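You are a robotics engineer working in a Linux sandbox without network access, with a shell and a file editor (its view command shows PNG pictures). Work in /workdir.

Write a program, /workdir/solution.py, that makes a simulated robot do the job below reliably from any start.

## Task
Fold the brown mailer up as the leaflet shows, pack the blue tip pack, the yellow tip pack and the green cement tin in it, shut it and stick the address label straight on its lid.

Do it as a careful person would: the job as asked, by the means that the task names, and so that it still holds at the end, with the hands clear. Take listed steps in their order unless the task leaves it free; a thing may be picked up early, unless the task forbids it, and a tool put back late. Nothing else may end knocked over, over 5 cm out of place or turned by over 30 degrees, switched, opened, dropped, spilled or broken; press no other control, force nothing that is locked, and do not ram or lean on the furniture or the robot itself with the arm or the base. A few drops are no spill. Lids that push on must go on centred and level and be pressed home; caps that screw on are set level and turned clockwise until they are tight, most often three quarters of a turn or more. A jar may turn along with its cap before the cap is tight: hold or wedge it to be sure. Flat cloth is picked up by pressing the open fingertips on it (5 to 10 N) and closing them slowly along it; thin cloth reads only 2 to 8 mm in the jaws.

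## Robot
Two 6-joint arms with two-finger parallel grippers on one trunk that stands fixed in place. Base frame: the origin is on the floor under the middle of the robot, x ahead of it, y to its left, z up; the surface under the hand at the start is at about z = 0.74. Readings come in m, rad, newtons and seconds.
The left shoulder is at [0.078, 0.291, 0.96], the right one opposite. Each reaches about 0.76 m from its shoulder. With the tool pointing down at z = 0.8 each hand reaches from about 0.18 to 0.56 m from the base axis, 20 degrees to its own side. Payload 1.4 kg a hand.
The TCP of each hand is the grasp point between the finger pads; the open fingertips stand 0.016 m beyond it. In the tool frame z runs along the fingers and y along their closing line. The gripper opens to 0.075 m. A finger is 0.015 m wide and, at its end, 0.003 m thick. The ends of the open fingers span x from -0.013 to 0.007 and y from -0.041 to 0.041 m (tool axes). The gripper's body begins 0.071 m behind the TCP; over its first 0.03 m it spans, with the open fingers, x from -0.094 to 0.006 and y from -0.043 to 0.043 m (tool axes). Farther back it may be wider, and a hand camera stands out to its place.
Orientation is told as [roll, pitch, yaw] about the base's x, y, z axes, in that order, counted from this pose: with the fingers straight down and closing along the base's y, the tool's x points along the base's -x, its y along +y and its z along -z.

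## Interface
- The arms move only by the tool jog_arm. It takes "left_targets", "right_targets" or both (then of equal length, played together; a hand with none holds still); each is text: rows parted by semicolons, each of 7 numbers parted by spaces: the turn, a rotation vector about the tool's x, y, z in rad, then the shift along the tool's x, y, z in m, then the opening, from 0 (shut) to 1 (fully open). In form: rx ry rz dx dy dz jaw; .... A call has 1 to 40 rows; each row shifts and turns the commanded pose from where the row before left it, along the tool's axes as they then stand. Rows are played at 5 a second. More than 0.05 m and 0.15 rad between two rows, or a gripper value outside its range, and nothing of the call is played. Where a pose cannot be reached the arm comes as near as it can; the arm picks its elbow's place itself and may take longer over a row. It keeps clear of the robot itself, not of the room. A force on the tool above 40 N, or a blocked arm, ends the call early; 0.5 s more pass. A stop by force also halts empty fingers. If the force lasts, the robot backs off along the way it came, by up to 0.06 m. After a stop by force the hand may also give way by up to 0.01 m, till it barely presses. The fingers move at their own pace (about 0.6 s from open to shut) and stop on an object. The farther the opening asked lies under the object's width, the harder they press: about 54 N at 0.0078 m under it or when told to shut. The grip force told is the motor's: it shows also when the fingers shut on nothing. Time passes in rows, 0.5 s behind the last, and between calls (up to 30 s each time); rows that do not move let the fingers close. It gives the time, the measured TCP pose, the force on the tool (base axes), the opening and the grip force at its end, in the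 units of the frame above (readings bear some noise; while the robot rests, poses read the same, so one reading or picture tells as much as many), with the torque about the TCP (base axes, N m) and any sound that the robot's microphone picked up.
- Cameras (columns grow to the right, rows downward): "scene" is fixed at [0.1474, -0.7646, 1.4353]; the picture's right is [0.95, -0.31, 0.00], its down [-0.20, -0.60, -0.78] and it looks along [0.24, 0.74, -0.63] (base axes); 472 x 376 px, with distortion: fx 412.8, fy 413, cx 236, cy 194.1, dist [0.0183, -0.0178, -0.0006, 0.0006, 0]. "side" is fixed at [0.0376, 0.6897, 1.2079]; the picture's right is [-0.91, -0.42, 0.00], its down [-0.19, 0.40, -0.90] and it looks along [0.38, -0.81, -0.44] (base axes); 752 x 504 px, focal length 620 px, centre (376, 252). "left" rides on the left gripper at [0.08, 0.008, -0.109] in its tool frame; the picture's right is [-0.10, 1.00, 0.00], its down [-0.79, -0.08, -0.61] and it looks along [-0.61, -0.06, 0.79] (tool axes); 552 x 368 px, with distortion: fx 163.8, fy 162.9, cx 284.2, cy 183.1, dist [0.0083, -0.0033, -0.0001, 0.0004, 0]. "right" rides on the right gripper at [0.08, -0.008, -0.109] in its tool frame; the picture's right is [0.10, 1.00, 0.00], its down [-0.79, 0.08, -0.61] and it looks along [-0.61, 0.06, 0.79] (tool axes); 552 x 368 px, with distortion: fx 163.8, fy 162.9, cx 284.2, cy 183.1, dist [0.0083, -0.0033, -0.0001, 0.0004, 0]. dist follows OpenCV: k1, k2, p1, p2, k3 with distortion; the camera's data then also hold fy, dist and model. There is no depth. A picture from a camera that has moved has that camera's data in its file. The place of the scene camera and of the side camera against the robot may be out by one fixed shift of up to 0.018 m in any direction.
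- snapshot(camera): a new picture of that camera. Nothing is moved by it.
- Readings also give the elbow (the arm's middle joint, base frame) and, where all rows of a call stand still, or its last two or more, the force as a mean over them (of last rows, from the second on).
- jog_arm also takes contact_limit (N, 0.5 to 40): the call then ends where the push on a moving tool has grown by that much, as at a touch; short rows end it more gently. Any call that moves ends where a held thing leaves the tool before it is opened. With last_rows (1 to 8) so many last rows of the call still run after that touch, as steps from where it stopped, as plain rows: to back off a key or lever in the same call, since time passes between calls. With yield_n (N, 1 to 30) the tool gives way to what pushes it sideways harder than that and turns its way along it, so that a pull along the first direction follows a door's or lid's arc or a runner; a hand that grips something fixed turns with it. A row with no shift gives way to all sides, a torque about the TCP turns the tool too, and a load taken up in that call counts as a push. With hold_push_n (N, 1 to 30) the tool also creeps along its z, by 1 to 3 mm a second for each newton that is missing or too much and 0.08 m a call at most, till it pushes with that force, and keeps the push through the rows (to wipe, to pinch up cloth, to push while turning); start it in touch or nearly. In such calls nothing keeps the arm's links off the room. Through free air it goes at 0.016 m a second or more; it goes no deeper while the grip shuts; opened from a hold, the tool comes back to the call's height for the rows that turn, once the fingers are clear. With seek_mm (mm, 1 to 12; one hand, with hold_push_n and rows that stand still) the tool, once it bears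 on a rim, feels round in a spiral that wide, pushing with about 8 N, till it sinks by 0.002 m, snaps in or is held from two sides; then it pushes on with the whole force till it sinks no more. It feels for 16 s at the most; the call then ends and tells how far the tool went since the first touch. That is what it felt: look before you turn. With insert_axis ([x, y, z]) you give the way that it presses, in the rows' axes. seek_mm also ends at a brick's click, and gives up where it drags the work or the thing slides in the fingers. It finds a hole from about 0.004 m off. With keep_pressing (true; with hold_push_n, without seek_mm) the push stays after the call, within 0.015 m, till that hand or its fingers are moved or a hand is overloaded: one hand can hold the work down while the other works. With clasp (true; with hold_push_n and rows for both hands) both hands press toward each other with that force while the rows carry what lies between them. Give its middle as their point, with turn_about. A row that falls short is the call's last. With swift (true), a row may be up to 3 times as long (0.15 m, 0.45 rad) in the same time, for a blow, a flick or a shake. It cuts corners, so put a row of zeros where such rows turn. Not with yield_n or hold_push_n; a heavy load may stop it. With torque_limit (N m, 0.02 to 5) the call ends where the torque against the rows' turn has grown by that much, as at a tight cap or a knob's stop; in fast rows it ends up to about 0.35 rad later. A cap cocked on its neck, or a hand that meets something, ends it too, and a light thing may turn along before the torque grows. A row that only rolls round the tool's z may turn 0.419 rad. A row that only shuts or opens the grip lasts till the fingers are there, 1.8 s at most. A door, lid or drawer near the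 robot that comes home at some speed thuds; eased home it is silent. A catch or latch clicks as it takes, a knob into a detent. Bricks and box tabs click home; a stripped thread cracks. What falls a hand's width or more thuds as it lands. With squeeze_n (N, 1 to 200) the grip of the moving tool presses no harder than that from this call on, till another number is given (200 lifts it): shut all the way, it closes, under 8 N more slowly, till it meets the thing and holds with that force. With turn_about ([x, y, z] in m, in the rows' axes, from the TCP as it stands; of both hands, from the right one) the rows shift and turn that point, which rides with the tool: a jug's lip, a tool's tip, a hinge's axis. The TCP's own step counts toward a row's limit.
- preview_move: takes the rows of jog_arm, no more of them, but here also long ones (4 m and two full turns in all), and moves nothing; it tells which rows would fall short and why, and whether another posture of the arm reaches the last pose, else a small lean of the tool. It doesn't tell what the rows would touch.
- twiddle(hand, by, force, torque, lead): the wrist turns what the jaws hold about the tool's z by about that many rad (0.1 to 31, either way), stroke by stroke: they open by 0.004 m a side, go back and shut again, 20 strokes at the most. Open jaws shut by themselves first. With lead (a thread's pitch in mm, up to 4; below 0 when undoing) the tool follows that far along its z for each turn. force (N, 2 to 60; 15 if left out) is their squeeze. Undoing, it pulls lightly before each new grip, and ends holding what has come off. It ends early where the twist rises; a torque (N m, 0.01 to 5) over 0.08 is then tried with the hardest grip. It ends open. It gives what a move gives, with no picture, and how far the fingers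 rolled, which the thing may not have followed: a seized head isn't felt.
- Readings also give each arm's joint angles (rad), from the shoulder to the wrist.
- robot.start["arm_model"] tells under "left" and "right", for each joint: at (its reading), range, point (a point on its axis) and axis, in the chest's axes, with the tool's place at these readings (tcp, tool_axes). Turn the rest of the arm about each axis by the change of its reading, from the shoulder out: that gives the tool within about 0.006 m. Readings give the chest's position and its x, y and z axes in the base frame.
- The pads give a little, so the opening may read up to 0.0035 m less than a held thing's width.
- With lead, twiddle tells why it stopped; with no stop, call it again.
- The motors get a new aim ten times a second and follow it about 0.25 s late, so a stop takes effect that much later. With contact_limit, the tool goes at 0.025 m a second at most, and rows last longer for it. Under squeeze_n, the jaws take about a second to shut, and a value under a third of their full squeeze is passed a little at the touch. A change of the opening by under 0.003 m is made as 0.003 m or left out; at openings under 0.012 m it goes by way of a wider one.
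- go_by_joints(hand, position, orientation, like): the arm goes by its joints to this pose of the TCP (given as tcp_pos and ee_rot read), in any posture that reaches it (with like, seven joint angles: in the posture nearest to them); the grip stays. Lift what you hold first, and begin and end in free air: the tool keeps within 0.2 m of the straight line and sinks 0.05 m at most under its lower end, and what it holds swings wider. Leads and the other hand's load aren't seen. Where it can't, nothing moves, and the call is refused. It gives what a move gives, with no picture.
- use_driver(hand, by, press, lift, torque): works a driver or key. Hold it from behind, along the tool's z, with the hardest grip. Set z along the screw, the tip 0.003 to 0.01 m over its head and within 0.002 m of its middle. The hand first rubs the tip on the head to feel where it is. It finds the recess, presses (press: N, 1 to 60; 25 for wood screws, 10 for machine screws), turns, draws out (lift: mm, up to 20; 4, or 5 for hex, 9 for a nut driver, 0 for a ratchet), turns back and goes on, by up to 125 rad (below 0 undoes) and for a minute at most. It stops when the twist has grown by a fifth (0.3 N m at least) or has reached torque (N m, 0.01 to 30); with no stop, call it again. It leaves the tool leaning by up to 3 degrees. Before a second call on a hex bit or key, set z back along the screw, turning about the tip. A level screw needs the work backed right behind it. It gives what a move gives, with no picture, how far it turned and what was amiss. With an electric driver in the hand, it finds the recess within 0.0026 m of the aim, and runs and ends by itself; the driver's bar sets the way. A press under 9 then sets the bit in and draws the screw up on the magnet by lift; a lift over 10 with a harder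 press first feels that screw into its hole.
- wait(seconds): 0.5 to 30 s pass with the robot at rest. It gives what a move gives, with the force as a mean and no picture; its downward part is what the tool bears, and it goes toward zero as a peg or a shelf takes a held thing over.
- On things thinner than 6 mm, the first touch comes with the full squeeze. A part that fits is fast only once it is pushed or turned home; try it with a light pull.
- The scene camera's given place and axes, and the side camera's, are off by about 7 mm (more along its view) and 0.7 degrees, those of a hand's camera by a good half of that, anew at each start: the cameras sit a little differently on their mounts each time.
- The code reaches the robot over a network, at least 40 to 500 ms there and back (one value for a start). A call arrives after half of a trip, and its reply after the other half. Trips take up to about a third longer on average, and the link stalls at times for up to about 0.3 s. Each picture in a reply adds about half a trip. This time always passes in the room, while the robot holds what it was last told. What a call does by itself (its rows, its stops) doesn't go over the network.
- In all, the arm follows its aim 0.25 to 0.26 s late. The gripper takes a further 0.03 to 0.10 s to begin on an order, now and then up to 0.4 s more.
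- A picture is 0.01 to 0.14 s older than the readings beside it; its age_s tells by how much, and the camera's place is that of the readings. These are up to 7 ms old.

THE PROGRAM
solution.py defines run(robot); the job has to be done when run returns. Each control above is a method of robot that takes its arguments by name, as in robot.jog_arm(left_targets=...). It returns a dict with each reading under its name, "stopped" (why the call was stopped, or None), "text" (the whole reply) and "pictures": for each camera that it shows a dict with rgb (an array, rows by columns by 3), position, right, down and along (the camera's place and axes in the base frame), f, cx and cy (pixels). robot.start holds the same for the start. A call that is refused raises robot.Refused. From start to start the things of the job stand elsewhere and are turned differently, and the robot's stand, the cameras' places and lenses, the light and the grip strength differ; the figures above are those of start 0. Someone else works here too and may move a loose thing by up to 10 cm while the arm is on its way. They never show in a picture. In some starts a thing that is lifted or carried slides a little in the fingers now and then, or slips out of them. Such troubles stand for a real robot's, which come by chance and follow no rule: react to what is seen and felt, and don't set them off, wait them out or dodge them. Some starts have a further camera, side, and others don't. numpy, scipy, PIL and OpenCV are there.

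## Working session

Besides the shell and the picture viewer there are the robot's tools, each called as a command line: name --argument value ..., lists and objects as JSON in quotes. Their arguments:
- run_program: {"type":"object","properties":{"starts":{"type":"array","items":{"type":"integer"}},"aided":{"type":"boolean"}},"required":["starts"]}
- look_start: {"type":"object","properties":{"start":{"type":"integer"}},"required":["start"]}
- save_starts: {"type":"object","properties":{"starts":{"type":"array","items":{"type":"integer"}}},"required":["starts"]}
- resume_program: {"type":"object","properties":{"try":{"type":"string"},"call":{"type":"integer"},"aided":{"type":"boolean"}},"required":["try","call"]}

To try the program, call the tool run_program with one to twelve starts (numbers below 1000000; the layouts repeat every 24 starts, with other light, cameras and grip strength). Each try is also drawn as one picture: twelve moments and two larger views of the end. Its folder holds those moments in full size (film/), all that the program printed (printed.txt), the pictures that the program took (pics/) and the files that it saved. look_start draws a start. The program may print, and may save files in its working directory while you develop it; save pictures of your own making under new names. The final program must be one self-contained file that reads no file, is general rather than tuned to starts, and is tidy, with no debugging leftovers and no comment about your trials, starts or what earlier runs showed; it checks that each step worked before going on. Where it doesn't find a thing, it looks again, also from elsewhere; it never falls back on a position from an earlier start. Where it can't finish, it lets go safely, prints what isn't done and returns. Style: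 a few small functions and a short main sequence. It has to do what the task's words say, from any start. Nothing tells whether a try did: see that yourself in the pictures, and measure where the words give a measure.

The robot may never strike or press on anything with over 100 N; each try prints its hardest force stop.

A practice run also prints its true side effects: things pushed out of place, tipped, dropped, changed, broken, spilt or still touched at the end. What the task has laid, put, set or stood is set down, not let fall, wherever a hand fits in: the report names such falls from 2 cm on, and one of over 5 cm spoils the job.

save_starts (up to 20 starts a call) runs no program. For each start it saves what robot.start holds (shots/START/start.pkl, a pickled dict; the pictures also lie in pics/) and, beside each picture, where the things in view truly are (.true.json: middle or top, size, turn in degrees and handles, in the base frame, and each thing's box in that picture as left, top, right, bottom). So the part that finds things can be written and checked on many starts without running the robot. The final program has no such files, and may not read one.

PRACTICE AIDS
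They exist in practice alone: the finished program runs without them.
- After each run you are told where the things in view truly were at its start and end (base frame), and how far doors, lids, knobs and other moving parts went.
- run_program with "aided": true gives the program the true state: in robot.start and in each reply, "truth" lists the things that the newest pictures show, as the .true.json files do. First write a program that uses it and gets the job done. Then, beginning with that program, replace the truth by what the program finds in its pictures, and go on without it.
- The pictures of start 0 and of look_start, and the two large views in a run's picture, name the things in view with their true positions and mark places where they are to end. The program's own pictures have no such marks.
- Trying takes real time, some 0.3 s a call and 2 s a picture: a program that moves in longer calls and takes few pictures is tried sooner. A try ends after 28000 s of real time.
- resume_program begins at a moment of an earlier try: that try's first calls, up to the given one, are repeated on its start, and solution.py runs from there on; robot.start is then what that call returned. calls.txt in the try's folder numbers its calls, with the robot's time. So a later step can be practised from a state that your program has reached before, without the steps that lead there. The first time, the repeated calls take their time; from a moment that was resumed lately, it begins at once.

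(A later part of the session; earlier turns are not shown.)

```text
truly, parts that move: brown mailer front wall turns from 90 (shut) to 0 (open) degrees: -0 at the start, -0 to 138.3 on the way, 89.4 at the end; brown mailer right front ear turns from 90 (shut) to 0 (open) degrees: -0 at the start, -8.4 to 156.4 on the way, 89.5 at the end; brown mailer right outer wall turns from 90 (shut) to 0 (open) degrees: -0 at the start, -0 to 90.4 on the way, 89.6 at the end; brown mailer left front ear turns from 90 (shut) to 0 (open) degrees: -0 at the start, -6.5 to 156.2 on the way, 89.5 at the end; brown mailer right wall top turns from 90 (shut) to 0 (open) degrees: 0 at the start, -1.5 to 94.9 on the way, 91.8 at the end; brown mailer right inner wall turns from 90 (shut) to 0 (open) degrees: 0 at the start, 0 to 136.1 on the way, 87.6 at the end; brown mailer left outer wall turns from 90 (shut) to 0 (open) degrees: -0 at the start, -0 to 90.4 on the way, 89.6 at the end; brown mailer back wall turns from 90 (shut) to 0 (open) degrees: -0 at the start, -0 to 91.1 on the way, 91 at the end

start 152: the program ran to its end; ended at 1499 s after 731 calls; force stops 0; side effects: none; picture: runs/157_start152/film.png
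truly, at the start (base frame, m): brown mailer middle [0.428, -0.095, 0.741], turned -111.0 degrees; blue tip pack middle [0.388, 0.217, 0.749], turned -152.0 degrees; brown mailer inside top [0.432, -0.097, 0.743], turned -111.0 degrees; yellow tip pack middle [0.558, 0.196, 0.749], turned -163.0 degrees; green cement tin middle [0.684, 0.136, 0.748], turned -163.0 degrees; address label middle [0.476, -0.367, 0.815], turned -121.0 degrees; white dye bottle middle [0.385, -0.63, 0.782], turned -90.0 degrees; dauber brush middle [0.495, -0.63, 0.778], turned 90.0 degrees; brown polish tin middle [0.385, -0.72, 0.757], turned 90.0 degrees; label feeder middle [0.498, -0.381, 0.777], turned -121.0 degrees; brown mailer right inner wall middle [0.353, -0.296, 0.741], turned to 0.0 degrees (shut 90.0, open 0.0); black polish lid middle [0.495, -0.72, 0.747], turned 90.0 degrees; brown mailer right wall top middle [0.367, -0.259, 0.741], turned to 0.0 degrees (shut 90.0, open 0.0); black polish tin middle [0.385, -0.81, 0.757], turned 90.0 degrees; brown mailer right outer wall middle [0.381, -0.222, 0.741], turned to -0.0 degrees (shut 90.0, open 0.0); brown mailer right back ear middle [0.472, -0.24, 0.741], turned to 0.0 degrees (shut 90.0, open 0.0)
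truly, at the end (base frame, m): address label middle [0.391, -0.031, 0.815], turned -88.0 degrees; brown mailer right wall top middle [0.398, -0.105, 0.814], turned to 91.4 degrees (shut 90.0, open 0.0); brown mailer left wall top middle [0.389, 0.085, 0.815], turned to 90.1 degrees (shut 90.0, open 0.0); brown mailer right front ear middle [0.366, -0.107, 0.777], turned to 89.5 degrees (shut 90.0, open 0.0); brown mailer right outer wall middle [0.398, -0.109, 0.778], turned to 89.6 degrees (shut 90.0, open 0.0); label feeder middle [0.498, -0.381, 0.777], turned -121.0 degrees; brown mailer right inner wall middle [0.398, -0.101, 0.778], turned to 88.0 degrees (shut 90.0, open 0.0); brown mailer right lid wing middle [0.4, -0.095, 0.785], turned to 93.2 degrees (shut 90.0, open 0.0); brown mailer left outer wall middle [0.389, 0.088, 0.778], turned to 89.6 degrees (shut 90.0, open 0.0); brown mailer left inner wall middle [0.389, 0.081, 0.779], turned to 89.3 degrees (shut 90.0, open 0.0); brown mailer lid middle [0.394, -0.01, 0.812], turned to 91.4 degrees (shut 90.0, open 0.0); brown mailer front wall middle [0.337, -0.013, 0.778], turned to 89.4 degrees (shut 90.0, open 0.0); brown mailer tuck flap middle [0.34, -0.013, 0.777], turned to 88.2 degrees (shut 90.0, open 0.0); brown mailer back wall middle [0.449, -0.007, 0.778], turned to 91.0 degrees (shut 90.0, open 0.0); white dye bottle middle [0.385, -0.63, 0.782], turned -90.0 degrees; dauber brush middle [0.495, -0.63, 0.778], turned 90.0 degrees
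truly, parts that move: brown mailer right inner wall turns from 90 (shut) to 0 (open) degrees: 0 at the start, 0 to 139.9 on the way, 88 at the end; brown mailer right wall top turns from 90 (shut) to 0 (open) degrees: 0 at the start, -3.5 to 94.3 on the way, 91.4 at the end; brown mailer right outer wall turns from 90 (shut) to 0 (open) degrees: -0 at the start, -0 to 90.4 on the way, 89.6 at the end; brown mailer right back ear turns from 90 (shut) to 0 (open) degrees: 0 at the start, 0 to 172 on the way, 89.5 at the end; brown mailer right front ear turns from 90 (shut) to 0 (open) degrees: -0 at the start, -11.9 to 155.4 on the way, 89.5 at the end; brown mailer front wall turns from 90 (shut) to 0 (open) degrees: 0 at the start, 0 to 139.7 on the way, 89.4 at the end; brown mailer right lid wing turns from 90 (shut) to 0 (open) degrees: 0 at the start, 0 to 168.5 on the way, 93.2 at the end; brown mailer back wall turns from 90 (shut) to 0 (open) degrees: -0 at the start, -0 to 91.1 on the way, 91 at the end
Trying again, as a move was cut short: stopped in row 1 (left hand): the held thing left the tool; the commanded pose is now the measured one.

start 153: the program ran to its end; ended at 1003 s after 648 calls; force stops 0; side effects: none; picture: runs/157_start153/film.png
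truly, at the start (base frame, m): brown mailer middle [0.449, -0.139, 0.741], turned -83.0 degrees; blue tip pack middle [0.392, 0.171, 0.749], turned 68.0 degrees; brown mailer inside top [0.453, -0.139, 0.743], turned -83.0 degrees; yellow tip pack middle [0.672, 0.168, 0.749], turned 11.0 degrees; green cement tin middle [0.545, 0.124, 0.748], turned -38.0 degrees; address label middle [0.582, -0.43, 0.815], turned -115.0 degrees; brown mailer right front ear middle [0.374, -0.27, 0.741], turned to -0.0 degrees (shut 90.0, open 0.0); brown mailer front wall middle [0.358, -0.151, 0.741], turned to -0.0 degrees (shut 90.0, open 0.0); brown mailer right outer wall middle [0.467, -0.273, 0.741], turned to -0.0 degrees (shut 90.0, open 0.0); brown mailer right wall top middle [0.472, -0.313, 0.741], turned to 0.0 degrees (shut 90.0, open 0.0); brown mailer left front ear middle [0.343, -0.031, 0.741], turned to -0.0 degrees (shut 90.0, open 0.0); brown mailer left inner wall middle [0.423, 0.073, 0.741], turned to 0.0 degrees (shut 90.0, open 0.0); brown mailer right inner wall middle [0.476, -0.351, 0.741], turned to 0.0 degrees (shut 90.0, open 0.0); brown mailer left wall top middle [0.427, 0.034, 0.741], turned to 0.0 degrees (shut 90.0, open 0.0); brown mailer right back ear middle [0.556, -0.247, 0.741], turned to 0.0 degrees (shut 90.0, open 0.0); brown mailer back wall middle [0.542, -0.127, 0.741], turned to -0.0 degrees (shut 90.0, open 0.0)
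truly, at the end (base frame, m): address label middle [0.399, -0.029, 0.815], turned -87.0 degrees; brown mailer right wall top middle [0.405, -0.105, 0.814], turned to 91.0 degrees (shut 90.0, open 0.0); brown mailer left wall top middle [0.396, 0.086, 0.814], turned to 90.6 degrees (shut 90.0, open 0.0); brown mailer right front ear middle [0.373, -0.106, 0.777], turned to 89.5 degrees (shut 90.0, open 0.0); brown mailer right outer wall middle [0.405, -0.108, 0.778], turned to 89.6 degrees (shut 90.0, open 0.0); brown mailer right lid wing middle [0.406, -0.096, 0.785], turned to 90.1 degrees (shut 90.0, open 0.0); brown mailer right inner wall middle [0.404, -0.101, 0.778], turned to 88.4 degrees (shut 90.0, open 0.0); brown mailer left outer wall middle [0.396, 0.089, 0.778], turned to 89.6 degrees (shut 90.0, open 0.0); brown mailer left inner wall middle [0.396, 0.082, 0.778], turned to 88.8 degrees (shut 90.0, open 0.0); brown mailer lid middle [0.401, -0.01, 0.812], turned to 91.4 degrees (shut 90.0, open 0.0); brown mailer front wall middle [0.343, -0.012, 0.778], turned to 89.3 degrees (shut 90.0, open 0.0); brown mailer tuck flap middle [0.346, -0.012, 0.777], turned to 88.2 degrees (shut 90.0, open 0.0); brown mailer back wall middle [0.456, -0.007, 0.778], turned to 91.0 degrees (shut 90.0, open 0.0); label feeder middle [0.605, -0.441, 0.777], turned -115.0 degrees; white dye bottle middle [0.385, -0.68, 0.782], turned -90.0 degrees
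truly, parts that move: brown mailer right front ear turns from 90 (shut) to 0 (open) degrees: -0 at the start, -11 to 156 on the way, 89.5 at the end; brown mailer front wall turns from 90 (shut) to 0 (open) degrees: -0 at the start, -0 to 139.5 on the way, 89.3 at the end; brown mailer right outer wall turns from 90 (shut) to 0 (open) degrees: -0 at the start, -0 to 90.4 on the way, 89.6 at the end; brown mailer right wall top turns from 90 (shut) to 0 (open) degrees: 0 at the start, -2.3 to 94.9 on the way, 91 at the end; brown mailer left front ear turns from 90 (shut) to 0 (open) degrees: -0 at the start, -8.9 to 157.4 on the way, 89.5 at the end; brown mailer left inner wall turns from 90 (shut) to 0 (open) degrees: 0 at the start, 0 to 136.8 on the way, 88.8 at the end; brown mailer right inner wall turns from 90 (shut) to 0 (open) degrees: 0 at the start, 0 to 138.3 on the way, 88.4 at the end; brown mailer left wall top turns from 90 (shut) to 0 (open) degrees: 0 at the start, -1.8 to 94.9 on the way, 90.6 at the end

start 154: the program ran to its end; ended at 1162 s after 746 calls; force stops 0; side effects: none; picture: runs/157_start154/film.png
truly, at the start (base frame, m): brown mailer middle [0.342, -0.008, 0.741], turned -79.0 degrees; blue tip pack middle [0.401, 0.282, 0.749], turned 167.0 degrees; brown mailer inside top [0.346, -0.007, 0.743], turned -79.0 degrees; yellow tip pack middle [0.511, 0.315, 0.749], turned 66.0 degrees; green cement tin middle [0.618, 0.267, 0.748], turned -80.0 degrees; address label middle [0.554, -0.278, 0.815], turned -105.0 degrees; brown mailer front wall middle [0.251, -0.025, 0.741], turned to -0.0 degrees (shut 90.0, open 0.0); brown mailer left inner wall middle [0.303, 0.203, 0.741], turned to 0.0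 degrees (shut 90.0, open 0.0); brown mailer left wall top middle [0.31, 0.164, 0.741], turned to 0.0 degrees (shut 90.0, open 0.0); brown mailer right front ear middle [0.274, -0.143, 0.741], turned to -0.0 degrees (shut 90.0, open 0.0); brown mailer left outer wall middle [0.318, 0.125, 0.741], turned to -0.0 degrees (shut 90.0, open 0.0); brown mailer left front ear middle [0.23, 0.093, 0.741], turned to -0.0 degrees (shut 90.0, open 0.0); brown mailer right outer wall middle [0.367, -0.141, 0.741], turned to -0.0 degrees (shut 90.0, open 0.0); brown mailer left back ear middle [0.41, 0.127, 0.741], turned to 0.0 degrees (shut 90.0, open 0.0); brown mailer right wall top middle [0.374, -0.18, 0.741], turned to 0.0 degrees (shut 90.0, open 0.0); brown mailer back wall middle [0.434, 0.009, 0.741], turned to -0.0 degrees (shut 90.0, open 0.0)
truly, at the end (base frame, m): address label middle [0.411, -0.027, 0.815], turned -92.0 degrees; brown mailer right wall top middle [0.409, -0.1, 0.814], turned to 92.1 degrees (shut 90.0, open 0.0); brown mailer left wall top middle [0.413, 0.09, 0.814], turned to 91.8 degrees (shut 90.0, open 0.0); brown mailer right front ear middle [0.378, -0.099, 0.777], turned to 89.5 degrees (shut 90.0, open 0.0); brown mailer right outer wall middle [0.409, -0.103, 0.778], turned to 89.6 degrees (shut 90.0, open 0.0); brown mailer left outer wall middle [0.413, 0.094, 0.778], turned to 89.6 degrees (shut 90.0, open 0.0); white dye bottle middle [0.335, -0.53, 0.782], turned -90.0 degrees; brown mailer right lid wing middle [0.411, -0.092, 0.785], turned to 89.5 degrees (shut 90.0, open 0.0); brown mailer right inner wall middle [0.409, -0.096, 0.778], turned to 87.3 degrees (shut 90.0, open 0.0); brown mailer left inner wall middle [0.413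, 0.086, 0.778], turned to 87.6 degrees (shut 90.0, open 0.0); dauber brush middle [0.445, -0.53, 0.778], turned 90.0 degrees; label feeder middle [0.58, -0.285, 0.777], turned -105.0 degrees; brown mailer lid middle [0.411, -0.005, 0.812], turned to 91.5 degrees (shut 90.0, open 0.0); brown mailer front wall middle [0.354, -0.004, 0.778], turned to 89.4 degrees (shut 90.0, open 0.0); brown mailer tuck flap middle [0.357, -0.004, 0.777], turned to 88.2 degrees (shut 90.0, open 0.0); brown polish tin middle [0.335, -0.62, 0.757], turned 90.0 degrees
truly, parts that move: brown mailer front wall turns from 90 (shut) to 0 (open) degrees: -0 at the start, -0 to 139 on the way, 89.4 at the end; brown mailer left inner wall turns from 90 (shut) to 0 (open) degrees: 0 at the start, 0 to 139.9 on the way, 87.6 at the end; brown mailer left wall top turns from 90 (shut) to 0 (open) degrees: 0 at the start, -3.6 to 94.9 on the way, 91.8 at the end; brown mailer right front ear turns from 90 (shut) to 0 (open) degrees: -0 at the start, -10 to 156.1 on the way, 89.5 at the end; brown mailer left outer wall turns from 90 (shut) to 0 (open) degrees: -0 at the start, -0 to 90.4 on the way, 89.6 at the end; brown mailer left front ear turns from 90 (shut) to 0 (open) degrees: -0 at the start, -7.8 to 156.4 on the way, 89.5 at the end; brown mailer right outer wall turns from 90 (shut) to 0 (open) degrees: -0 at the start, -0 to 90.4 on the way, 89.6 at the end; brown mailer left back ear turns from 90 (shut) to 0 (open) degrees: 0 at the start, 0 to 172 on the way, 89.5 at the end
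Trying again, as the right hand missed its grip.

start 156: the program ran to its end; ended at 1315 s after 673 calls; force stops 0; side effects: none; picture: runs/157_start156/film.png
truly, at the start (base frame, m): brown mailer middle [0.434, -0.084, 0.741], turned -81.0 degrees; blue tip pack middle [0.406, 0.233, 0.749], turned 107.0 degrees; brown mailer inside top [0.437, -0.083, 0.743], turned -81.0 degrees; yellow tip pack middle [0.589, 0.238, 0.749], turned 104.0 degrees; green cement tin middle [0.498, 0.234, 0.748], turned -135.0 degrees; address label middle [0.57, -0.384, 0.815], turned -115.0 degrees; brown mailer right front ear middle [0.362, -0.217, 0.741], turned to -0.0 degrees (shut 90.0, open 0.0); brown mailer front wall middle [0.342, -0.098, 0.741], turned to -0.0 degrees (shut 90.0, open 0.0); brown mailer right outer wall middle [0.455, -0.217, 0.741], turned to -0.0 degrees (shut 90.0, open 0.0); brown mailer right wall top middle [0.461, -0.257, 0.741], turned to 0.0 degrees (shut 90.0, open 0.0); brown mailer right inner wall middle [0.467, -0.295, 0.741], turned to 0.0 degrees (shut 90.0, open 0.0); brown mailer right back ear middle [0.543, -0.188, 0.741], turned to 0.0 degrees (shut 90.0, open 0.0); brown mailer back wall middle [0.526, -0.069, 0.741], turned to -0.0 degrees (shut 90.0, open 0.0); brown mailer left front ear middle [0.324, 0.02, 0.741], turned to -0.0 degrees (shut 90.0, open 0.0); brown mailer left outer wall middle [0.412, 0.049, 0.741], turned to -0.0 degrees (shut 90.0, open 0.0); brown mailer right lid wing middle [0.633, -0.168, 0.741], turned to 0.0 degrees (shut 90.0, open 0.0)
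truly, at the end (base frame, m): address label middle [0.432, -0.028, 0.814], turned -91.0 degrees; brown mailer right wall top middle [0.427, -0.102, 0.814], turned to 91.6 degrees (shut 90.0, open 0.0); brown mailer left wall top middle [0.431, 0.088, 0.814], turned to 91.8 degrees (shut 90.0, open 0.0); brown mailer right front ear middle [0.395, -0.101, 0.777], turned to 89.5 degrees (shut 90.0, open 0.0); brown mailer right outer wall middle [0.427, -0.105, 0.778], turned to 89.6 degrees (shut 90.0, open 0.0); brown mailer right lid wing middle [0.429, -0.094, 0.785], turned to 89.2 degrees (shut 90.0, open 0.0); brown mailer right inner wall middle [0.427, -0.098, 0.778], turned to 87.9 degrees (shut 90.0, open 0.0); brown mailer left outer wall middle [0.431, 0.092, 0.778], turned to 89.6 degrees (shut 90.0, open 0.0); brown mailer left inner wall middle [0.431, 0.085, 0.778], turned to 87.7 degrees (shut 90.0, open 0.0); brown mailer left lid wing middle [0.433, 0.078, 0.785], turned to 93.7 degrees (shut 90.0, open 0.0); brown mailer lid middle [0.429, -0.007, 0.812], turned to 91.4 degrees (shut 90.0, open 0.0); label feeder middle [0.594, -0.395, 0.777], turned -115.0 degrees; brown mailer front wall middle [0.372, -0.006, 0.778], turned to 89.3 degrees (shut 90.0, open 0.0); brown mailer tuck flap middle [0.375, -0.006, 0.777], turned to 88.2 degrees (shut 90.0, open 0.0); white dye bottle middle [0.385, -0.63, 0.782], turned -90.0 degrees; brown mailer back wall middle [0.485, -0.008, 0.778], turned to 91.0 degrees (shut 90.0, open 0.0)
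truly, parts that move: brown mailer right front ear turns from 90 (shut) to 0 (open) degrees: -0 at the start, -8.5 to 156.8 on the way, 89.5 at the end; brown mailer front wall turns from 90 (shut) to 0 (open) degrees: -0 at the start, -0 to 138.1 on the way, 89.3 at the end; brown mailer right outer wall turns from 90 (shut) to 0 (open) degrees: -0 at the start, -0 to 90.5 on the way, 89.6 at the end; brown mailer right wall top turns from 90 (shut) to 0 (open) degrees: 0 at the start, 0 to 94.9 on the way, 91.6 at the end; brown mailer right inner wall turns from 90 (shut) to 0 (open) degrees: 0 at the start, 0 to 134.7 on the way, 87.9 at the end; brown mailer right back ear turns from 90 (shut) to 0 (open) degrees: 0 at the start, 0 to 172 on the way, 89.5 at the end; brown mailer back wall turns from 90 (shut) to 0 (open) degrees: -0 at the start, -0 to 91.1 on the way, 91 at the end; brown mailer left front ear turns from 90 (shut) to 0 (open) degrees: -0 at the start, -6.2 to 157.2 on the way, 89.5 at the end
Trying again, as the left hand missed its grip.
Trying again, as the card is jammed.

start 157: the program ran to its end; ended at 1225 s after 645 calls; force stops 0; side effects: none; picture: runs/157_start157/film.png
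truly, at the start (base frame, m): brown mailer middle [0.393, -0.047, 0.741], turned -57.0 degrees; blue tip pack middle [0.483, 0.269, 0.749], turned 6.0 degrees; brown mailer inside top [0.396, -0.045, 0.743], turned -57.0 degrees; yellow tip pack middle [0.682, 0.186, 0.749], turned -80.0 degrees; green cement tin middle [0.599, 0.242, 0.748], turned -159.0 degrees; address label middle [0.545, -0.369, 0.815], turned -109.0 degrees; brown mailer front wall middle [0.315, -0.098, 0.741], turned to -0.0 degrees (shut 90.0, open 0.0); brown mailer right front ear middle [0.382, -0.198, 0.741], turned to -0.0 degrees (shut 90.0, open 0.0); brown mailer left front ear middle [0.25, 0.004, 0.741], turned to -0.0 degrees (shut 90.0, open 0.0); brown mailer right outer wall middle [0.467, -0.16, 0.741], turned to -0.0 degrees (shut 90.0, open 0.0); brown mailer left outer wall middle [0.319, 0.066, 0.741], turned to -0.0 degrees (shut 90.0, open 0.0); brown mailer back wall middle [0.471, 0.004, 0.741], turned to -0.0 degrees (shut 90.0, open 0.0); brown mailer right wall top middle [0.489, -0.193, 0.741], turned to 0.0 degrees (shut 90.0, open 0.0); brown mailer left wall top middle [0.297, 0.099, 0.741], turned to 0.0 degrees (shut 90.0, open 0.0); brown mailer right back ear middle [0.535, -0.097, 0.741], turned to 0.0 degrees (shut 90.0, open 0.0); brown mailer left back ear middle [0.404, 0.104, 0.741], turned to 0.0 degrees (shut 90.0, open 0.0)
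truly, at the end (base frame, m): brown mailer middle [0.398, -0.014, 0.741], turned -88.0 degrees; address label middle [0.399, -0.031, 0.815], turned -88.0 degrees; brown mailer right wall top middle [0.401, -0.109, 0.814], turned to 91.7 degrees (shut 90.0, open 0.0); brown mailer left wall top middle [0.395, 0.081, 0.814], turned to 91.6 degrees (shut 90.0, open 0.0); brown mailer right front ear middle [0.37, -0.11, 0.777], turned to 89.5 degrees (shut 90.0, open 0.0); brown mailer right outer wall middle [0.402, -0.113, 0.778], turned to 89.6 degrees (shut 90.0, open 0.0); brown mailer right inner wall middle [0.401, -0.106, 0.778], turned to 87.7 degrees (shut 90.0, open 0.0); brown mailer right lid wing middle [0.403, -0.099, 0.785], turned to 94.1 degrees (shut 90.0, open 0.0); brown mailer left outer wall middle [0.394, 0.084, 0.778], turned to 89.6 degrees (shut 90.0, open 0.0); brown mailer left inner wall middle [0.395, 0.077, 0.778], turned to 87.9 degrees (shut 90.0, open 0.0); brown mailer lid middle [0.398, -0.014, 0.812], turned to 91.4 degrees (shut 90.0, open 0.0); white dye bottle middle [0.335, -0.58, 0.782], turned -90.0 degrees; label feeder middle [0.569, -0.377, 0.777], turned -109.0 degrees; brown mailer front wall middle [0.341, -0.016, 0.778], turned to 89.3 degrees (shut 90.0, open 0.0); brown mailer tuck flap middle [0.344, -0.016, 0.777], turned to 88.3 degrees (shut 90.0, open 0.0); dauber brush middle [0.445, -0.58, 0.778], turned 90.0 degrees
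truly, parts that move: brown mailer front wall turns from 90 (shut) to 0 (open) degrees: -0 at the start, -0 to 138 on the way, 89.3 at the end; brown mailer right front ear turns from 90 (shut) to 0 (open) degrees: -0 at the start, -8.1 to 157.2 on the way, 89.5 at the end; brown mailer left front ear turns from 90 (shut) to 0 (open) degrees: -0 at the start, -6 to 156.8 on the way, 89.5 at the end; brown mailer right outer wall turns from 90 (shut) to 0 (open) degrees: -0 at the start, -0 to 90.4 on the way, 89.6 at the end; brown mailer left outer wall turns from 90 (shut) to 0 (open) degrees: -0 at the start, -0 to 90.4 on the way, 89.6 at the end; brown mailer back wall turns from 90 (shut) to 0 (open) degrees: -0 at the start, -0 to 91.1 on the way, 91 at the end; brown mailer right wall top turns from 90 (shut) to 0 (open) degrees: 0 at the start, -3.7 to 94.7 on the way, 91.7 at the end; brown mailer left wall top turns from 90 (shut) to 0 (open) degrees: 0 at the start, -0.2 to 95 on the way, 91.6 at the end

start 158: the program ran to its end; ended at 1139 s after 704 calls; force stops 0; side effects: none; picture: runs/157_start158/film.png
truly, at the start (base frame, m): brown mailer middle [0.392, 0.033, 0.741], turned -65.0 degrees; blue tip pack middle [0.456, 0.353, 0.749], turned 115.0 degrees; brown mailer inside top [0.396, 0.035, 0.743], turned -65.0 degrees; yellow tip pack middle [0.653, 0.332, 0.749], turned -21.0 degrees; green cement tin middle [0.76, 0.339, 0.748], turned -170.0 degrees; address label middle [0.599, -0.198, 0.815], turned -81.0 degrees; brown mailer left inner wall middle [0.303, 0.228, 0.741], turned to 0.0 degrees (shut 90.0, open 0.0); brown mailer left wall top middle [0.319, 0.192, 0.741], turned to 0.0 degrees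 (shut 90.0, open 0.0); brown mailer left outer wall middle [0.336, 0.156, 0.741], turned to -0.0 degrees (shut 90.0, open 0.0); brown mailer left back ear middle [0.425, 0.181, 0.741], turned to 0.0 degrees (shut 90.0, open 0.0); brown mailer front wall middle [0.308, -0.005, 0.741], turned to -0.0 degrees (shut 90.0, open 0.0); brown mailer right front ear middle [0.359, -0.114, 0.741], turned to -0.0 degrees (shut 90.0, open 0.0); brown mailer left lid wing middle [0.512, 0.214, 0.741], turned to 0.0 degrees (shut 90.0, open 0.0); brown mailer left front ear middle [0.259, 0.105, 0.741], turned to -0.0 degrees (shut 90.0, open 0.0); brown mailer back wall middle [0.477, 0.072, 0.741], turned to -0.0 degrees (shut 90.0, open 0.0); brown mailer right outer wall middle [0.448, -0.089, 0.741], turned to -0.0 degrees (shut 90.0, open 0.0)
truly, at the end (base frame, m): brown mailer middle [0.395, -0.01, 0.741], turned -87.0 degrees; address label middle [0.395, -0.028, 0.815], turned -87.0 degrees; brown mailer right wall top middle [0.399, -0.105, 0.814], turned to 91.8 degrees (shut 90.0, open 0.0); brown mailer left wall top middle [0.39, 0.086, 0.815], turned to 89.7 degrees (shut 90.0, open 0.0); white dye bottle middle [0.385, -0.48, 0.782], turned -90.0 degrees; brown mailer right front ear middle [0.368, -0.106, 0.777], turned to 89.5 degrees (shut 90.0, open 0.0); brown mailer right outer wall middle [0.4, -0.108, 0.778], turned to 89.6 degrees (shut 90.0, open 0.0); brown mailer right lid wing middle [0.401, -0.097, 0.785], turned to 89.2 degrees (shut 90.0, open 0.0); brown mailer right inner wall middle [0.399, -0.101, 0.778], turned to 87.7 degrees (shut 90.0, open 0.0); brown mailer left outer wall middle [0.39, 0.089, 0.778], turned to 89.6 degrees (shut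 90.0, open 0.0); brown mailer left inner wall middle [0.391, 0.082, 0.779], turned to 89.7 degrees (shut 90.0, open 0.0); dauber brush middle [0.495, -0.48, 0.778], turned 90.0 degrees; brown mailer lid middle [0.395, -0.01, 0.812], turned to 91.4 degrees (shut 90.0, open 0.0); brown mailer front wall middle [0.338, -0.012, 0.778], turned to 89.4 degrees (shut 90.0, open 0.0); brown mailer tuck flap middle [0.341, -0.012, 0.777], turned to 88.2 degrees (shut 90.0, open 0.0); brown polish tin middle [0.385, -0.57, 0.757], turned 90.0 degrees
truly, parts that move: brown mailer left inner wall turns from 90 (shut) to 0 (open) degrees: 0 at the start, 0 to 138.9 on the way, 89.7 at the end; brown mailer left wall top turns from 90 (shut) to 0 (open) degrees: 0 at the start, -3.6 to 94.3 on the way, 89.7 at the end; brown mailer left outer wall turns from 90 (shut) to 0 (open) degrees: -0 at the start, -0 to 90.4 on the way, 89.6 at the end; brown mailer left back ear turns from 90 (shut) to 0 (open) degrees: 0 at the start, 0 to 172 on the way, 89.5 at the end; brown mailer front wall turns from 90 (shut) to 0 (open) degrees: -0 at the start, -0 to 137.8 on the way, 89.4 at the end; brown mailer right front ear turns from 90 (shut) to 0 (open) degrees: -0 at the start, -7.3 to 156.4 on the way, 89.5 at the end; brown mailer left lid wing turns from 90 (shut) to 0 (open) degrees: 0 at the start, 0 to 169.2 on the way, 89.6 at the end; brown mailer left front ear turns from 90 (shut) to 0 (open) degrees: -0 at the start, -5.6 to 156.3 on the way, 89.5 at the end
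Trying again, as the right hand has run into the card.
Trying again, as a move was cut short: stopped in row 8 (left hand): the held thing left the tool; the commanded pose is now the measured one.

start 159: the program ran to its end; ended at 1562 s after 749 calls; force stops 0; side effects: none; picture: runs/157_start159/film.png
truly, at the start (base frame, m): brown mailer middle [0.41, -0.036, 0.741], turned -73.0 degrees; blue tip pack middle [0.408, 0.296, 0.749], turned 3.0 degrees; brown mailer inside top [0.414, -0.034, 0.743], turned -73.0 degrees; yellow tip pack middle [0.469, 0.225, 0.749], turned -2.0 degrees; green cement tin middle [0.579, 0.285, 0.748], turned -112.0 degrees; address label middle [0.278, -0.305, 0.815], turned -68.0 degrees; brown mailer front wall middle [0.321, -0.062, 0.741], turned to 0.0 degrees (shut 90.0, open 0.0); brown mailer right front ear middle [0.357, -0.177, 0.741], turned to -0.0 degrees (shut 90.0, open 0.0); brown mailer left front ear middle [0.287, 0.053, 0.741], turned to -0.0 degrees (shut 90.0, open 0.0); brown mailer right outer wall middle [0.449, -0.165, 0.741], turned to -0.0 degrees (shut 90.0, open 0.0); brown mailer left outer wall middle [0.371, 0.094, 0.741], turned to -0.0 degrees (shut 90.0, open 0.0); label feeder middle [0.302, -0.296, 0.777], turned -68.0 degrees; brown mailer right wall top middle [0.461, -0.203, 0.741], turned to 0.0 degrees (shut 90.0, open 0.0); brown mailer back wall middle [0.499, -0.008, 0.741], turned to -0.0 degrees (shut 90.0, open 0.0); brown mailer left inner wall middle [0.348, 0.169, 0.741], turned to 0.0 degrees (shut 90.0, open 0.0); brown mailer left wall top middle [0.359, 0.132, 0.741], turned to 0.0 degrees (shut 90.0, open 0.0)
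truly, at the end (base frame, m): brown mailer middle [0.434, 0.001, 0.741], turned -48.0 degrees; address label middle [0.448, -0.018, 0.815], turned -48.0 degrees; label feeder middle [0.302, -0.296, 0.777], turned -68.0 degrees; brown mailer left wall top middle [0.37, 0.072, 0.814], turned to 90.6 degrees (shut 90.0, open 0.0); brown mailer left outer wall middle [0.368, 0.074, 0.778], turned to 89.6 degrees (shut 90.0, open 0.0); brown mailer left inner wall middle [0.373, 0.069, 0.779], turned to 88.9 degrees (shut 90.0, open 0.0); brown mailer left front ear middle [0.347, 0.051, 0.777], turned to 89.5 degrees (shut 90.0, open 0.0); brown mailer right front ear middle [0.473, -0.091, 0.777], turned to 89.5 degrees (shut 90.0, open 0.0); white dye bottle middle [0.285, -0.58, 0.782], turned -90.0 degrees; brown mailer front wall middle [0.391, -0.037, 0.778], turned to 89.4 degrees (shut 90.0, open 0.0); brown mailer right wall top middle [0.497, -0.07, 0.814], turned to 92.1 degrees (shut 90.0, open 0.0); brown mailer tuck flap middle [0.393, -0.035, 0.777], turned to 88.2 degrees (shut 90.0, open 0.0); dauber brush middle [0.395, -0.58, 0.778], turned 90.0 degrees; brown mailer lid middle [0.434, 0.001, 0.812], turned to 91.4 degrees (shut 90.0, open 0.0); brown mailer right outer wall middle [0.499, -0.073, 0.778], turned to 89.6 degrees (shut 90.0, open 0.0); brown mailer right inner wall middle [0.494, -0.068, 0.778], turned to 87.4 degrees (shut 90.0, open 0.0)
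truly, parts that move: brown mailer front wall turns from 90 (shut) to 0 (open) degrees: 0 at the start, 0 to 137.6 on the way, 89.4 at the end; brown mailer right front ear turns from 90 (shut) to 0 (open) degrees: -0 at the start, -7.5 to 156.7 on the way, 89.5 at the end; brown mailer left front ear turns from 90 (shut) to 0 (open) degrees: -0 at the start, -5.4 to 156.7 on the way, 89.5 at the end; brown mailer right outer wall turns from 90 (shut) to 0 (open) degrees: -0 at the start, -0 to 90.5 on the way, 89.6 at the end; brown mailer left outer wall turns from 90 (shut) to 0 (open) degrees: -0 at the start, -0.1 to 90.4 on the way, 89.6 at the end; brown mailer right wall top turns from 90 (shut) to 0 (open) degrees: 0 at the start, -1.3 to 94.9 on the way, 92.1 at the end; brown mailer back wall turns from 90 (shut) to 0 (open) degrees: -0 at the start, -0.1 to 91.1 on the way, 91 at the end; brown mailer left inner wall turns from 90 (shut) to 0 (open) degrees: 0 at the start, 0 to 136.9 on the way, 88.9 at the end
Trying again, as the right hand missed its grip.

start 164: the program ran to its end; ended at 1095 s after 674 calls; force stops 0; side effects: none; picture: runs/157_start164/film.png
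truly, at the start (base frame, m): brown mailer middle [0.356, -0.052, 0.741], turned -72.0 degrees; blue tip pack middle [0.292, 0.292, 0.749], turned -166.0 degrees; brown mailer inside top [0.36, -0.05, 0.743], turned -72.0 degrees; yellow tip pack middle [0.448, 0.286, 0.749], turned 148.0 degrees; green cement tin middle [0.575, 0.233, 0.748], turned -49.0 degrees; address label middle [0.54, -0.306, 0.815], turned -99.0 degrees; white dye bottle middle [0.335, -0.58, 0.782], turned -90.0 degrees; dauber brush middle [0.445, -0.58, 0.778], turned 90.0 degrees; brown polish tin middle [0.335, -0.67, 0.757], turned 90.0 degrees; brown mailer right inner wall middle [0.421, -0.256, 0.741], turned to 0.0 degrees (shut 90.0, open 0.0); brown mailer right front ear middle [0.305, -0.194, 0.741], turned to -0.0 degrees (shut 90.0, open 0.0); brown mailer right wall top middle [0.409, -0.218, 0.741], turned to 0.0 degrees (shut 90.0, open 0.0); black polish lid middle [0.445, -0.67, 0.747], turned 90.0 degrees; brown mailer right outer wall middle [0.397, -0.18, 0.741], turned to -0.0 degrees (shut 90.0, open 0.0); label feeder middle [0.565, -0.31, 0.777], turned -99.0 degrees; black polish tin middle [0.335, -0.76, 0.757], turned 90.0 degrees
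truly, at the end (base frame, m): address label middle [0.395, -0.026, 0.815], turned -89.0 degrees; brown mailer right wall top middle [0.399, -0.101, 0.814], turned to 91.7 degrees (shut 90.0, open 0.0); brown mailer left wall top middle [0.395, 0.09, 0.814], turned to 91.9 degrees (shut 90.0, open 0.0); brown mailer right front ear middle [0.368, -0.101, 0.777], turned to 89.5 degrees (shut 90.0, open 0.0); brown mailer right outer wall middle [0.399, -0.104, 0.778], turned to 89.6 degrees (shut 90.0, open 0.0); brown mailer right lid wing middle [0.401, -0.092, 0.785], turned to 90.5 degrees (shut 90.0, open 0.0); brown mailer right inner wall middle [0.399, -0.097, 0.778], turned to 87.7 degrees (shut 90.0, open 0.0); brown mailer left outer wall middle [0.395, 0.093, 0.778], turned to 89.6 degrees (shut 90.0, open 0.0); brown mailer left inner wall middle [0.395, 0.086, 0.778], turned to 87.5 degrees (shut 90.0, open 0.0); label feeder middle [0.565, -0.31, 0.777], turned -99.0 degrees; white dye bottle middle [0.335, -0.58, 0.782], turned -90.0 degrees; brown mailer lid middle [0.398, -0.005, 0.812], turned to 91.4 degrees (shut 90.0, open 0.0); brown mailer front wall middle [0.34, -0.007, 0.778], turned to 89.3 degrees (shut 90.0, open 0.0); brown mailer tuck flap middle [0.343, -0.007, 0.777], turned to 88.2 degrees (shut 90.0, open 0.0); dauber brush middle [0.445, -0.58, 0.778], turned 90.0 degrees; brown mailer back wall middle [0.453, -0.004, 0.778], turned to 91.0 degrees (shut 90.0, open 0.0)
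truly, parts that move: brown mailer right inner wall turns from 90 (shut) to 0 (open) degrees: 0 at the start, 0 to 137.2 on the way, 87.7 at the end; brown mailer right front ear turns from 90 (shut) to 0 (open) degrees: -0 at the start, -9 to 156.1 on the way, 89.5 at the end; brown mailer right wall top turns from 90 (shut) to 0 (open) degrees: 0 at the start, -1.4 to 94.9 on the way, 91.7 at the end; brown mailer right outer wall turns from 90 (shut) to 0 (open) degrees: -0 at the start, -0 to 90.4 on the way, 89.6 at the end; brown mailer front wall turns from 90 (shut) to 0 (open) degrees: -0 at the start, -0 to 138.5 on the way, 89.3 at the end; brown mailer right back ear turns from 90 (shut) to 0 (open) degrees: 0 at the start, 0 to 172 on the way, 89.5 at the end; brown mailer back wall turns from 90 (shut) to 0 (open) degrees: -0 at the start, -0.1 to 91.1 on the way, 91 at the end; brown mailer left back ear turns from 90 (shut) to 0 (open) degrees: 0 at the start, 0 to 172 on the way, 89.5 at the end
Trying again, as a move was cut short: stopped in row 7 (left hand): the held thing left the tool; the commanded pose is now the measured one.

start 166: the program ran to its end; ended at 1120 s after 655 calls; force stops 0; side effects: none; picture: runs/157_start166/film.png
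truly, at the start (base frame, m): brown mailer middle [0.342, -0.038, 0.741], turned -108.0 degrees; blue tip pack middle [0.28, 0.234, 0.749], turned 132.0 degrees; brown mailer inside top [0.346, -0.039, 0.743], turned -108.0 degrees; yellow tip pack middle [0.461, 0.235, 0.749], turned 24.0 degrees; green cement tin middle [0.535, 0.132, 0.748], turned 70.0 degrees; address label middle [0.494, -0.338, 0.815], turned -86.0 degrees; brown mailer right outer wall middle [0.3, -0.166, 0.741], turned to -0.0 degrees (shut 90.0, open 0.0); brown mailer left inner wall middle [0.408, 0.166, 0.741], turned to 0.0 degrees (shut 90.0, open 0.0); brown mailer left wall top middle [0.396, 0.129, 0.741], turned to 0.0 degrees (shut 90.0, open 0.0); brown mailer right front ear middle [0.218, -0.124, 0.741], turned to -0.0 degrees (shut 90.0, open 0.0); brown mailer right wall top middle [0.288, -0.204, 0.741], turned to 0.0 degrees (shut 90.0, open 0.0); brown mailer right back ear middle [0.392, -0.18, 0.741], turned to 0.0 degrees (shut 90.0, open 0.0); brown mailer left front ear middle [0.292, 0.105, 0.741], turned to -0.0 degrees (shut 90.0, open 0.0); brown mailer front wall middle [0.254, -0.009, 0.741], turned to -0.0 degrees (shut 90.0, open 0.0); brown mailer back wall middle [0.431, -0.066, 0.741], turned to -0.0 degrees (shut 90.0, open 0.0); brown mailer left outer wall middle [0.383, 0.091, 0.741], turned to -0.0 degrees (shut 90.0, open 0.0)
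truly, at the end (base frame, m): address label middle [0.389, -0.024, 0.815], turned -88.0 degrees; brown mailer right wall top middle [0.391, -0.101, 0.814], turned to 91.8 degrees (shut 90.0, open 0.0); brown mailer left wall top middle [0.387, 0.09, 0.814], turned to 91.8 degrees (shut 90.0, open 0.0); brown mailer right front ear middle [0.359, -0.101, 0.777], turned to 89.5 degrees (shut 90.0, open 0.0); brown mailer right outer wall middle [0.391, -0.104, 0.778], turned to 89.6 degrees (shut 90.0, open 0.0); brown mailer right lid wing middle [0.393, -0.093, 0.785], turned to 89.2 degrees (shut 90.0, open 0.0); brown mailer right inner wall middle [0.391, -0.097, 0.778], turned to 87.6 degrees (shut 90.0, open 0.0); brown mailer left outer wall middle [0.387, 0.093, 0.778], turned to 89.6 degrees (shut 90.0, open 0.0); label feeder middle [0.52, -0.337, 0.777], turned -86.0 degrees; brown mailer left inner wall middle [0.387, 0.086, 0.778], turned to 87.6 degrees (shut 90.0, open 0.0); brown mailer lid middle [0.389, -0.006, 0.812], turned to 91.4 degrees (shut 90.0, open 0.0); brown mailer front wall middle [0.332, -0.007, 0.778], turned to 89.4 degrees (shut 90.0, open 0.0); brown mailer tuck flap middle [0.335, -0.007, 0.777], turned to 88.2 degrees (shut 90.0, open 0.0); brown mailer back wall middle [0.445, -0.004, 0.778], turned to 91.0 degrees (shut 90.0, open 0.0); white dye bottle middle [0.285, -0.63, 0.782], turned -90.0 degrees; dauber brush middle [0.395, -0.63, 0.778], turned 90.0 degrees
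truly, parts that move: brown mailer right outer wall turns from 90 (shut) to 0 (open) degrees: -0 at the start, -0 to 90.4 on the way, 89.6 at the end; brown mailer left inner wall turns from 90 (shut) to 0 (open) degrees: 0 at the start, 0 to 139.4 on the way, 87.6 at the end; brown mailer left wall top turns from 90 (shut) to 0 (open) degrees: 0 at the start, -1.8 to 94.6 on the way, 91.8 at the end; brown mailer right front ear turns from 90 (shut) to 0 (open) degrees: -0 at the start, -11.8 to 156.9 on the way, 89.5 at the end; brown mailer right wall top turns from 90 (shut) to 0 (open) degrees: 0 at the start, -1.6 to 94.5 on the way, 91.8 at the end; brown mailer right back ear turns from 90 (shut) to 0 (open) degrees: 0 at the start, 0 to 172 on the way, 89.5 at the end; brown mailer left front ear turns from 90 (shut) to 0 (open) degrees: -0 at the start, -9.4 to 156.3 on the way, 89.5 at the end; brown mailer front wall turns from 90 (shut) to 0 (open) degrees: -0 at the start, -0 to 139.7 on the way, 89.4 at the end
```

```bash
cd /workdir; mkdir -p bak/157; cp src/*.py bak/157/; for s in 146 150 151 152 153 154 156 157 158 159 164 166; do awk -v s=$s '/^==/{st=$2} /FAILED/{print s, "st" st, substr($0,1,110); print "      ", substr(prev,1,170)} {prev=$0}' runs/157_start$s/log.txt; done; grep -h "swung.* r \[1[01]" runs/157_*/log.txt | grep -v BA | cut -c1-110
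```

```text
146 st8   FAILED 260 a move was cut short: stopped in row 9 (left hand): the arm was blocked (hand on something outsid
         anchor 260 right [0 0 0] 2.2
150 st15   FAILED 445 a move was cut short: stopped in row 2 (left hand): the held thing left the tool; the commanded p
         anchor 445 right [0 0 0] 2.3
152 st14   FAILED 464 a move was cut short: stopped in row 1 (left hand): the held thing left the tool; the commanded p
         anchor 464 right [0 0 0] 2.4
154 st4   FAILED 140 the right hand missed its grip
         pinch 139 r [115 -47 62] d[-3 14 2] F[0 0 1] w0.0 | [393 -20 741] -85 tilt0 FR14 rfe34
156 st6   FAILED 157 the left hand missed its grip
         pinch 157 l [-125 -49 58] d[-2 -3 0] F[1 1 -1] w0.0 
156 st9   FAILED 287 the card is jammed
         follow 88 r [98 8 135] d[-3 3 -4] F[-2 -8 6] w2.2 
158 st12   FAILED 351 the right hand has run into the card
         pinch 350 r [102 65 69] d[0 -1 28] F[-3 2 -9] w1.9 | [400 35 741] -89 tilt0 BA44 FR72 lbe74 lfe81 li27 lo37 rbe74
158 st14   FAILED 464 a move was cut short: stopped in row 8 (left hand): the held thing left the tool; the commanded p
         anchor 464 right [0 0 0] 1.7
159 st4   FAILED 122 the right hand missed its grip
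         pinch 121 r [115 -45 64] d[-3 17 4] F[0 0 0] w0.0 | [409 9 741] -72 tilt0 FR19 rfe30
164 st15   FAILED 463 a move was cut short: stopped in row 7 (left hand): the held thing left the tool; the commanded p
         anchor 463 right [0 0 0] 1.8
  swung 88 r [115 -129 48] d[1 1 2] F[-1 0 2] w1.9 | [436 -19 742] -89 tilt0 FR42 rfe58
  swung 101 r [119 -130 45] d[0 0 0] F[0 0 3] w2.0 | [452 -130 741] -89 tilt0 FR43 rfe50
  swung 119 r [111 -131 51] d[2 -1 1] F[0 0 3] w2.1 | [386 -22 741] -89 tilt0 FR37 rfe66
  swung 88 r [112 -127 43] d[-2 3 -3] F[1 0 4] w2.2 | [416 -78 742] -81 tilt0 FR42 rfe58
  swung 114 r [118 -130 45] d[0 0 1] F[0 0 3] w2.2 | [396 -23 742] -87 tilt0 FR42 rfe50
  swung 119 r [119 -130 44] d[1 -1 0] F[0 0 3] w1.9 | [392 28 741] -88 tilt0 FR43 rfe50
  swung 101 r [115 -130 49] d[1 -1 1] F[0 0 3] w2.1 | [398 4 741] -80 tilt0 FR36 rfe58
  swung 108 r [116 -130 46] d[2 -1 -2] F[0 0 4] w2.0 | [394 -4 741] -89 tilt0 FR36 rfe59
  swung 135 r [116 -130 50] d[3 -1 1] F[-1 0 3] w2.1 | [389 -10 741] -92 tilt0 FR43 rfe59
```

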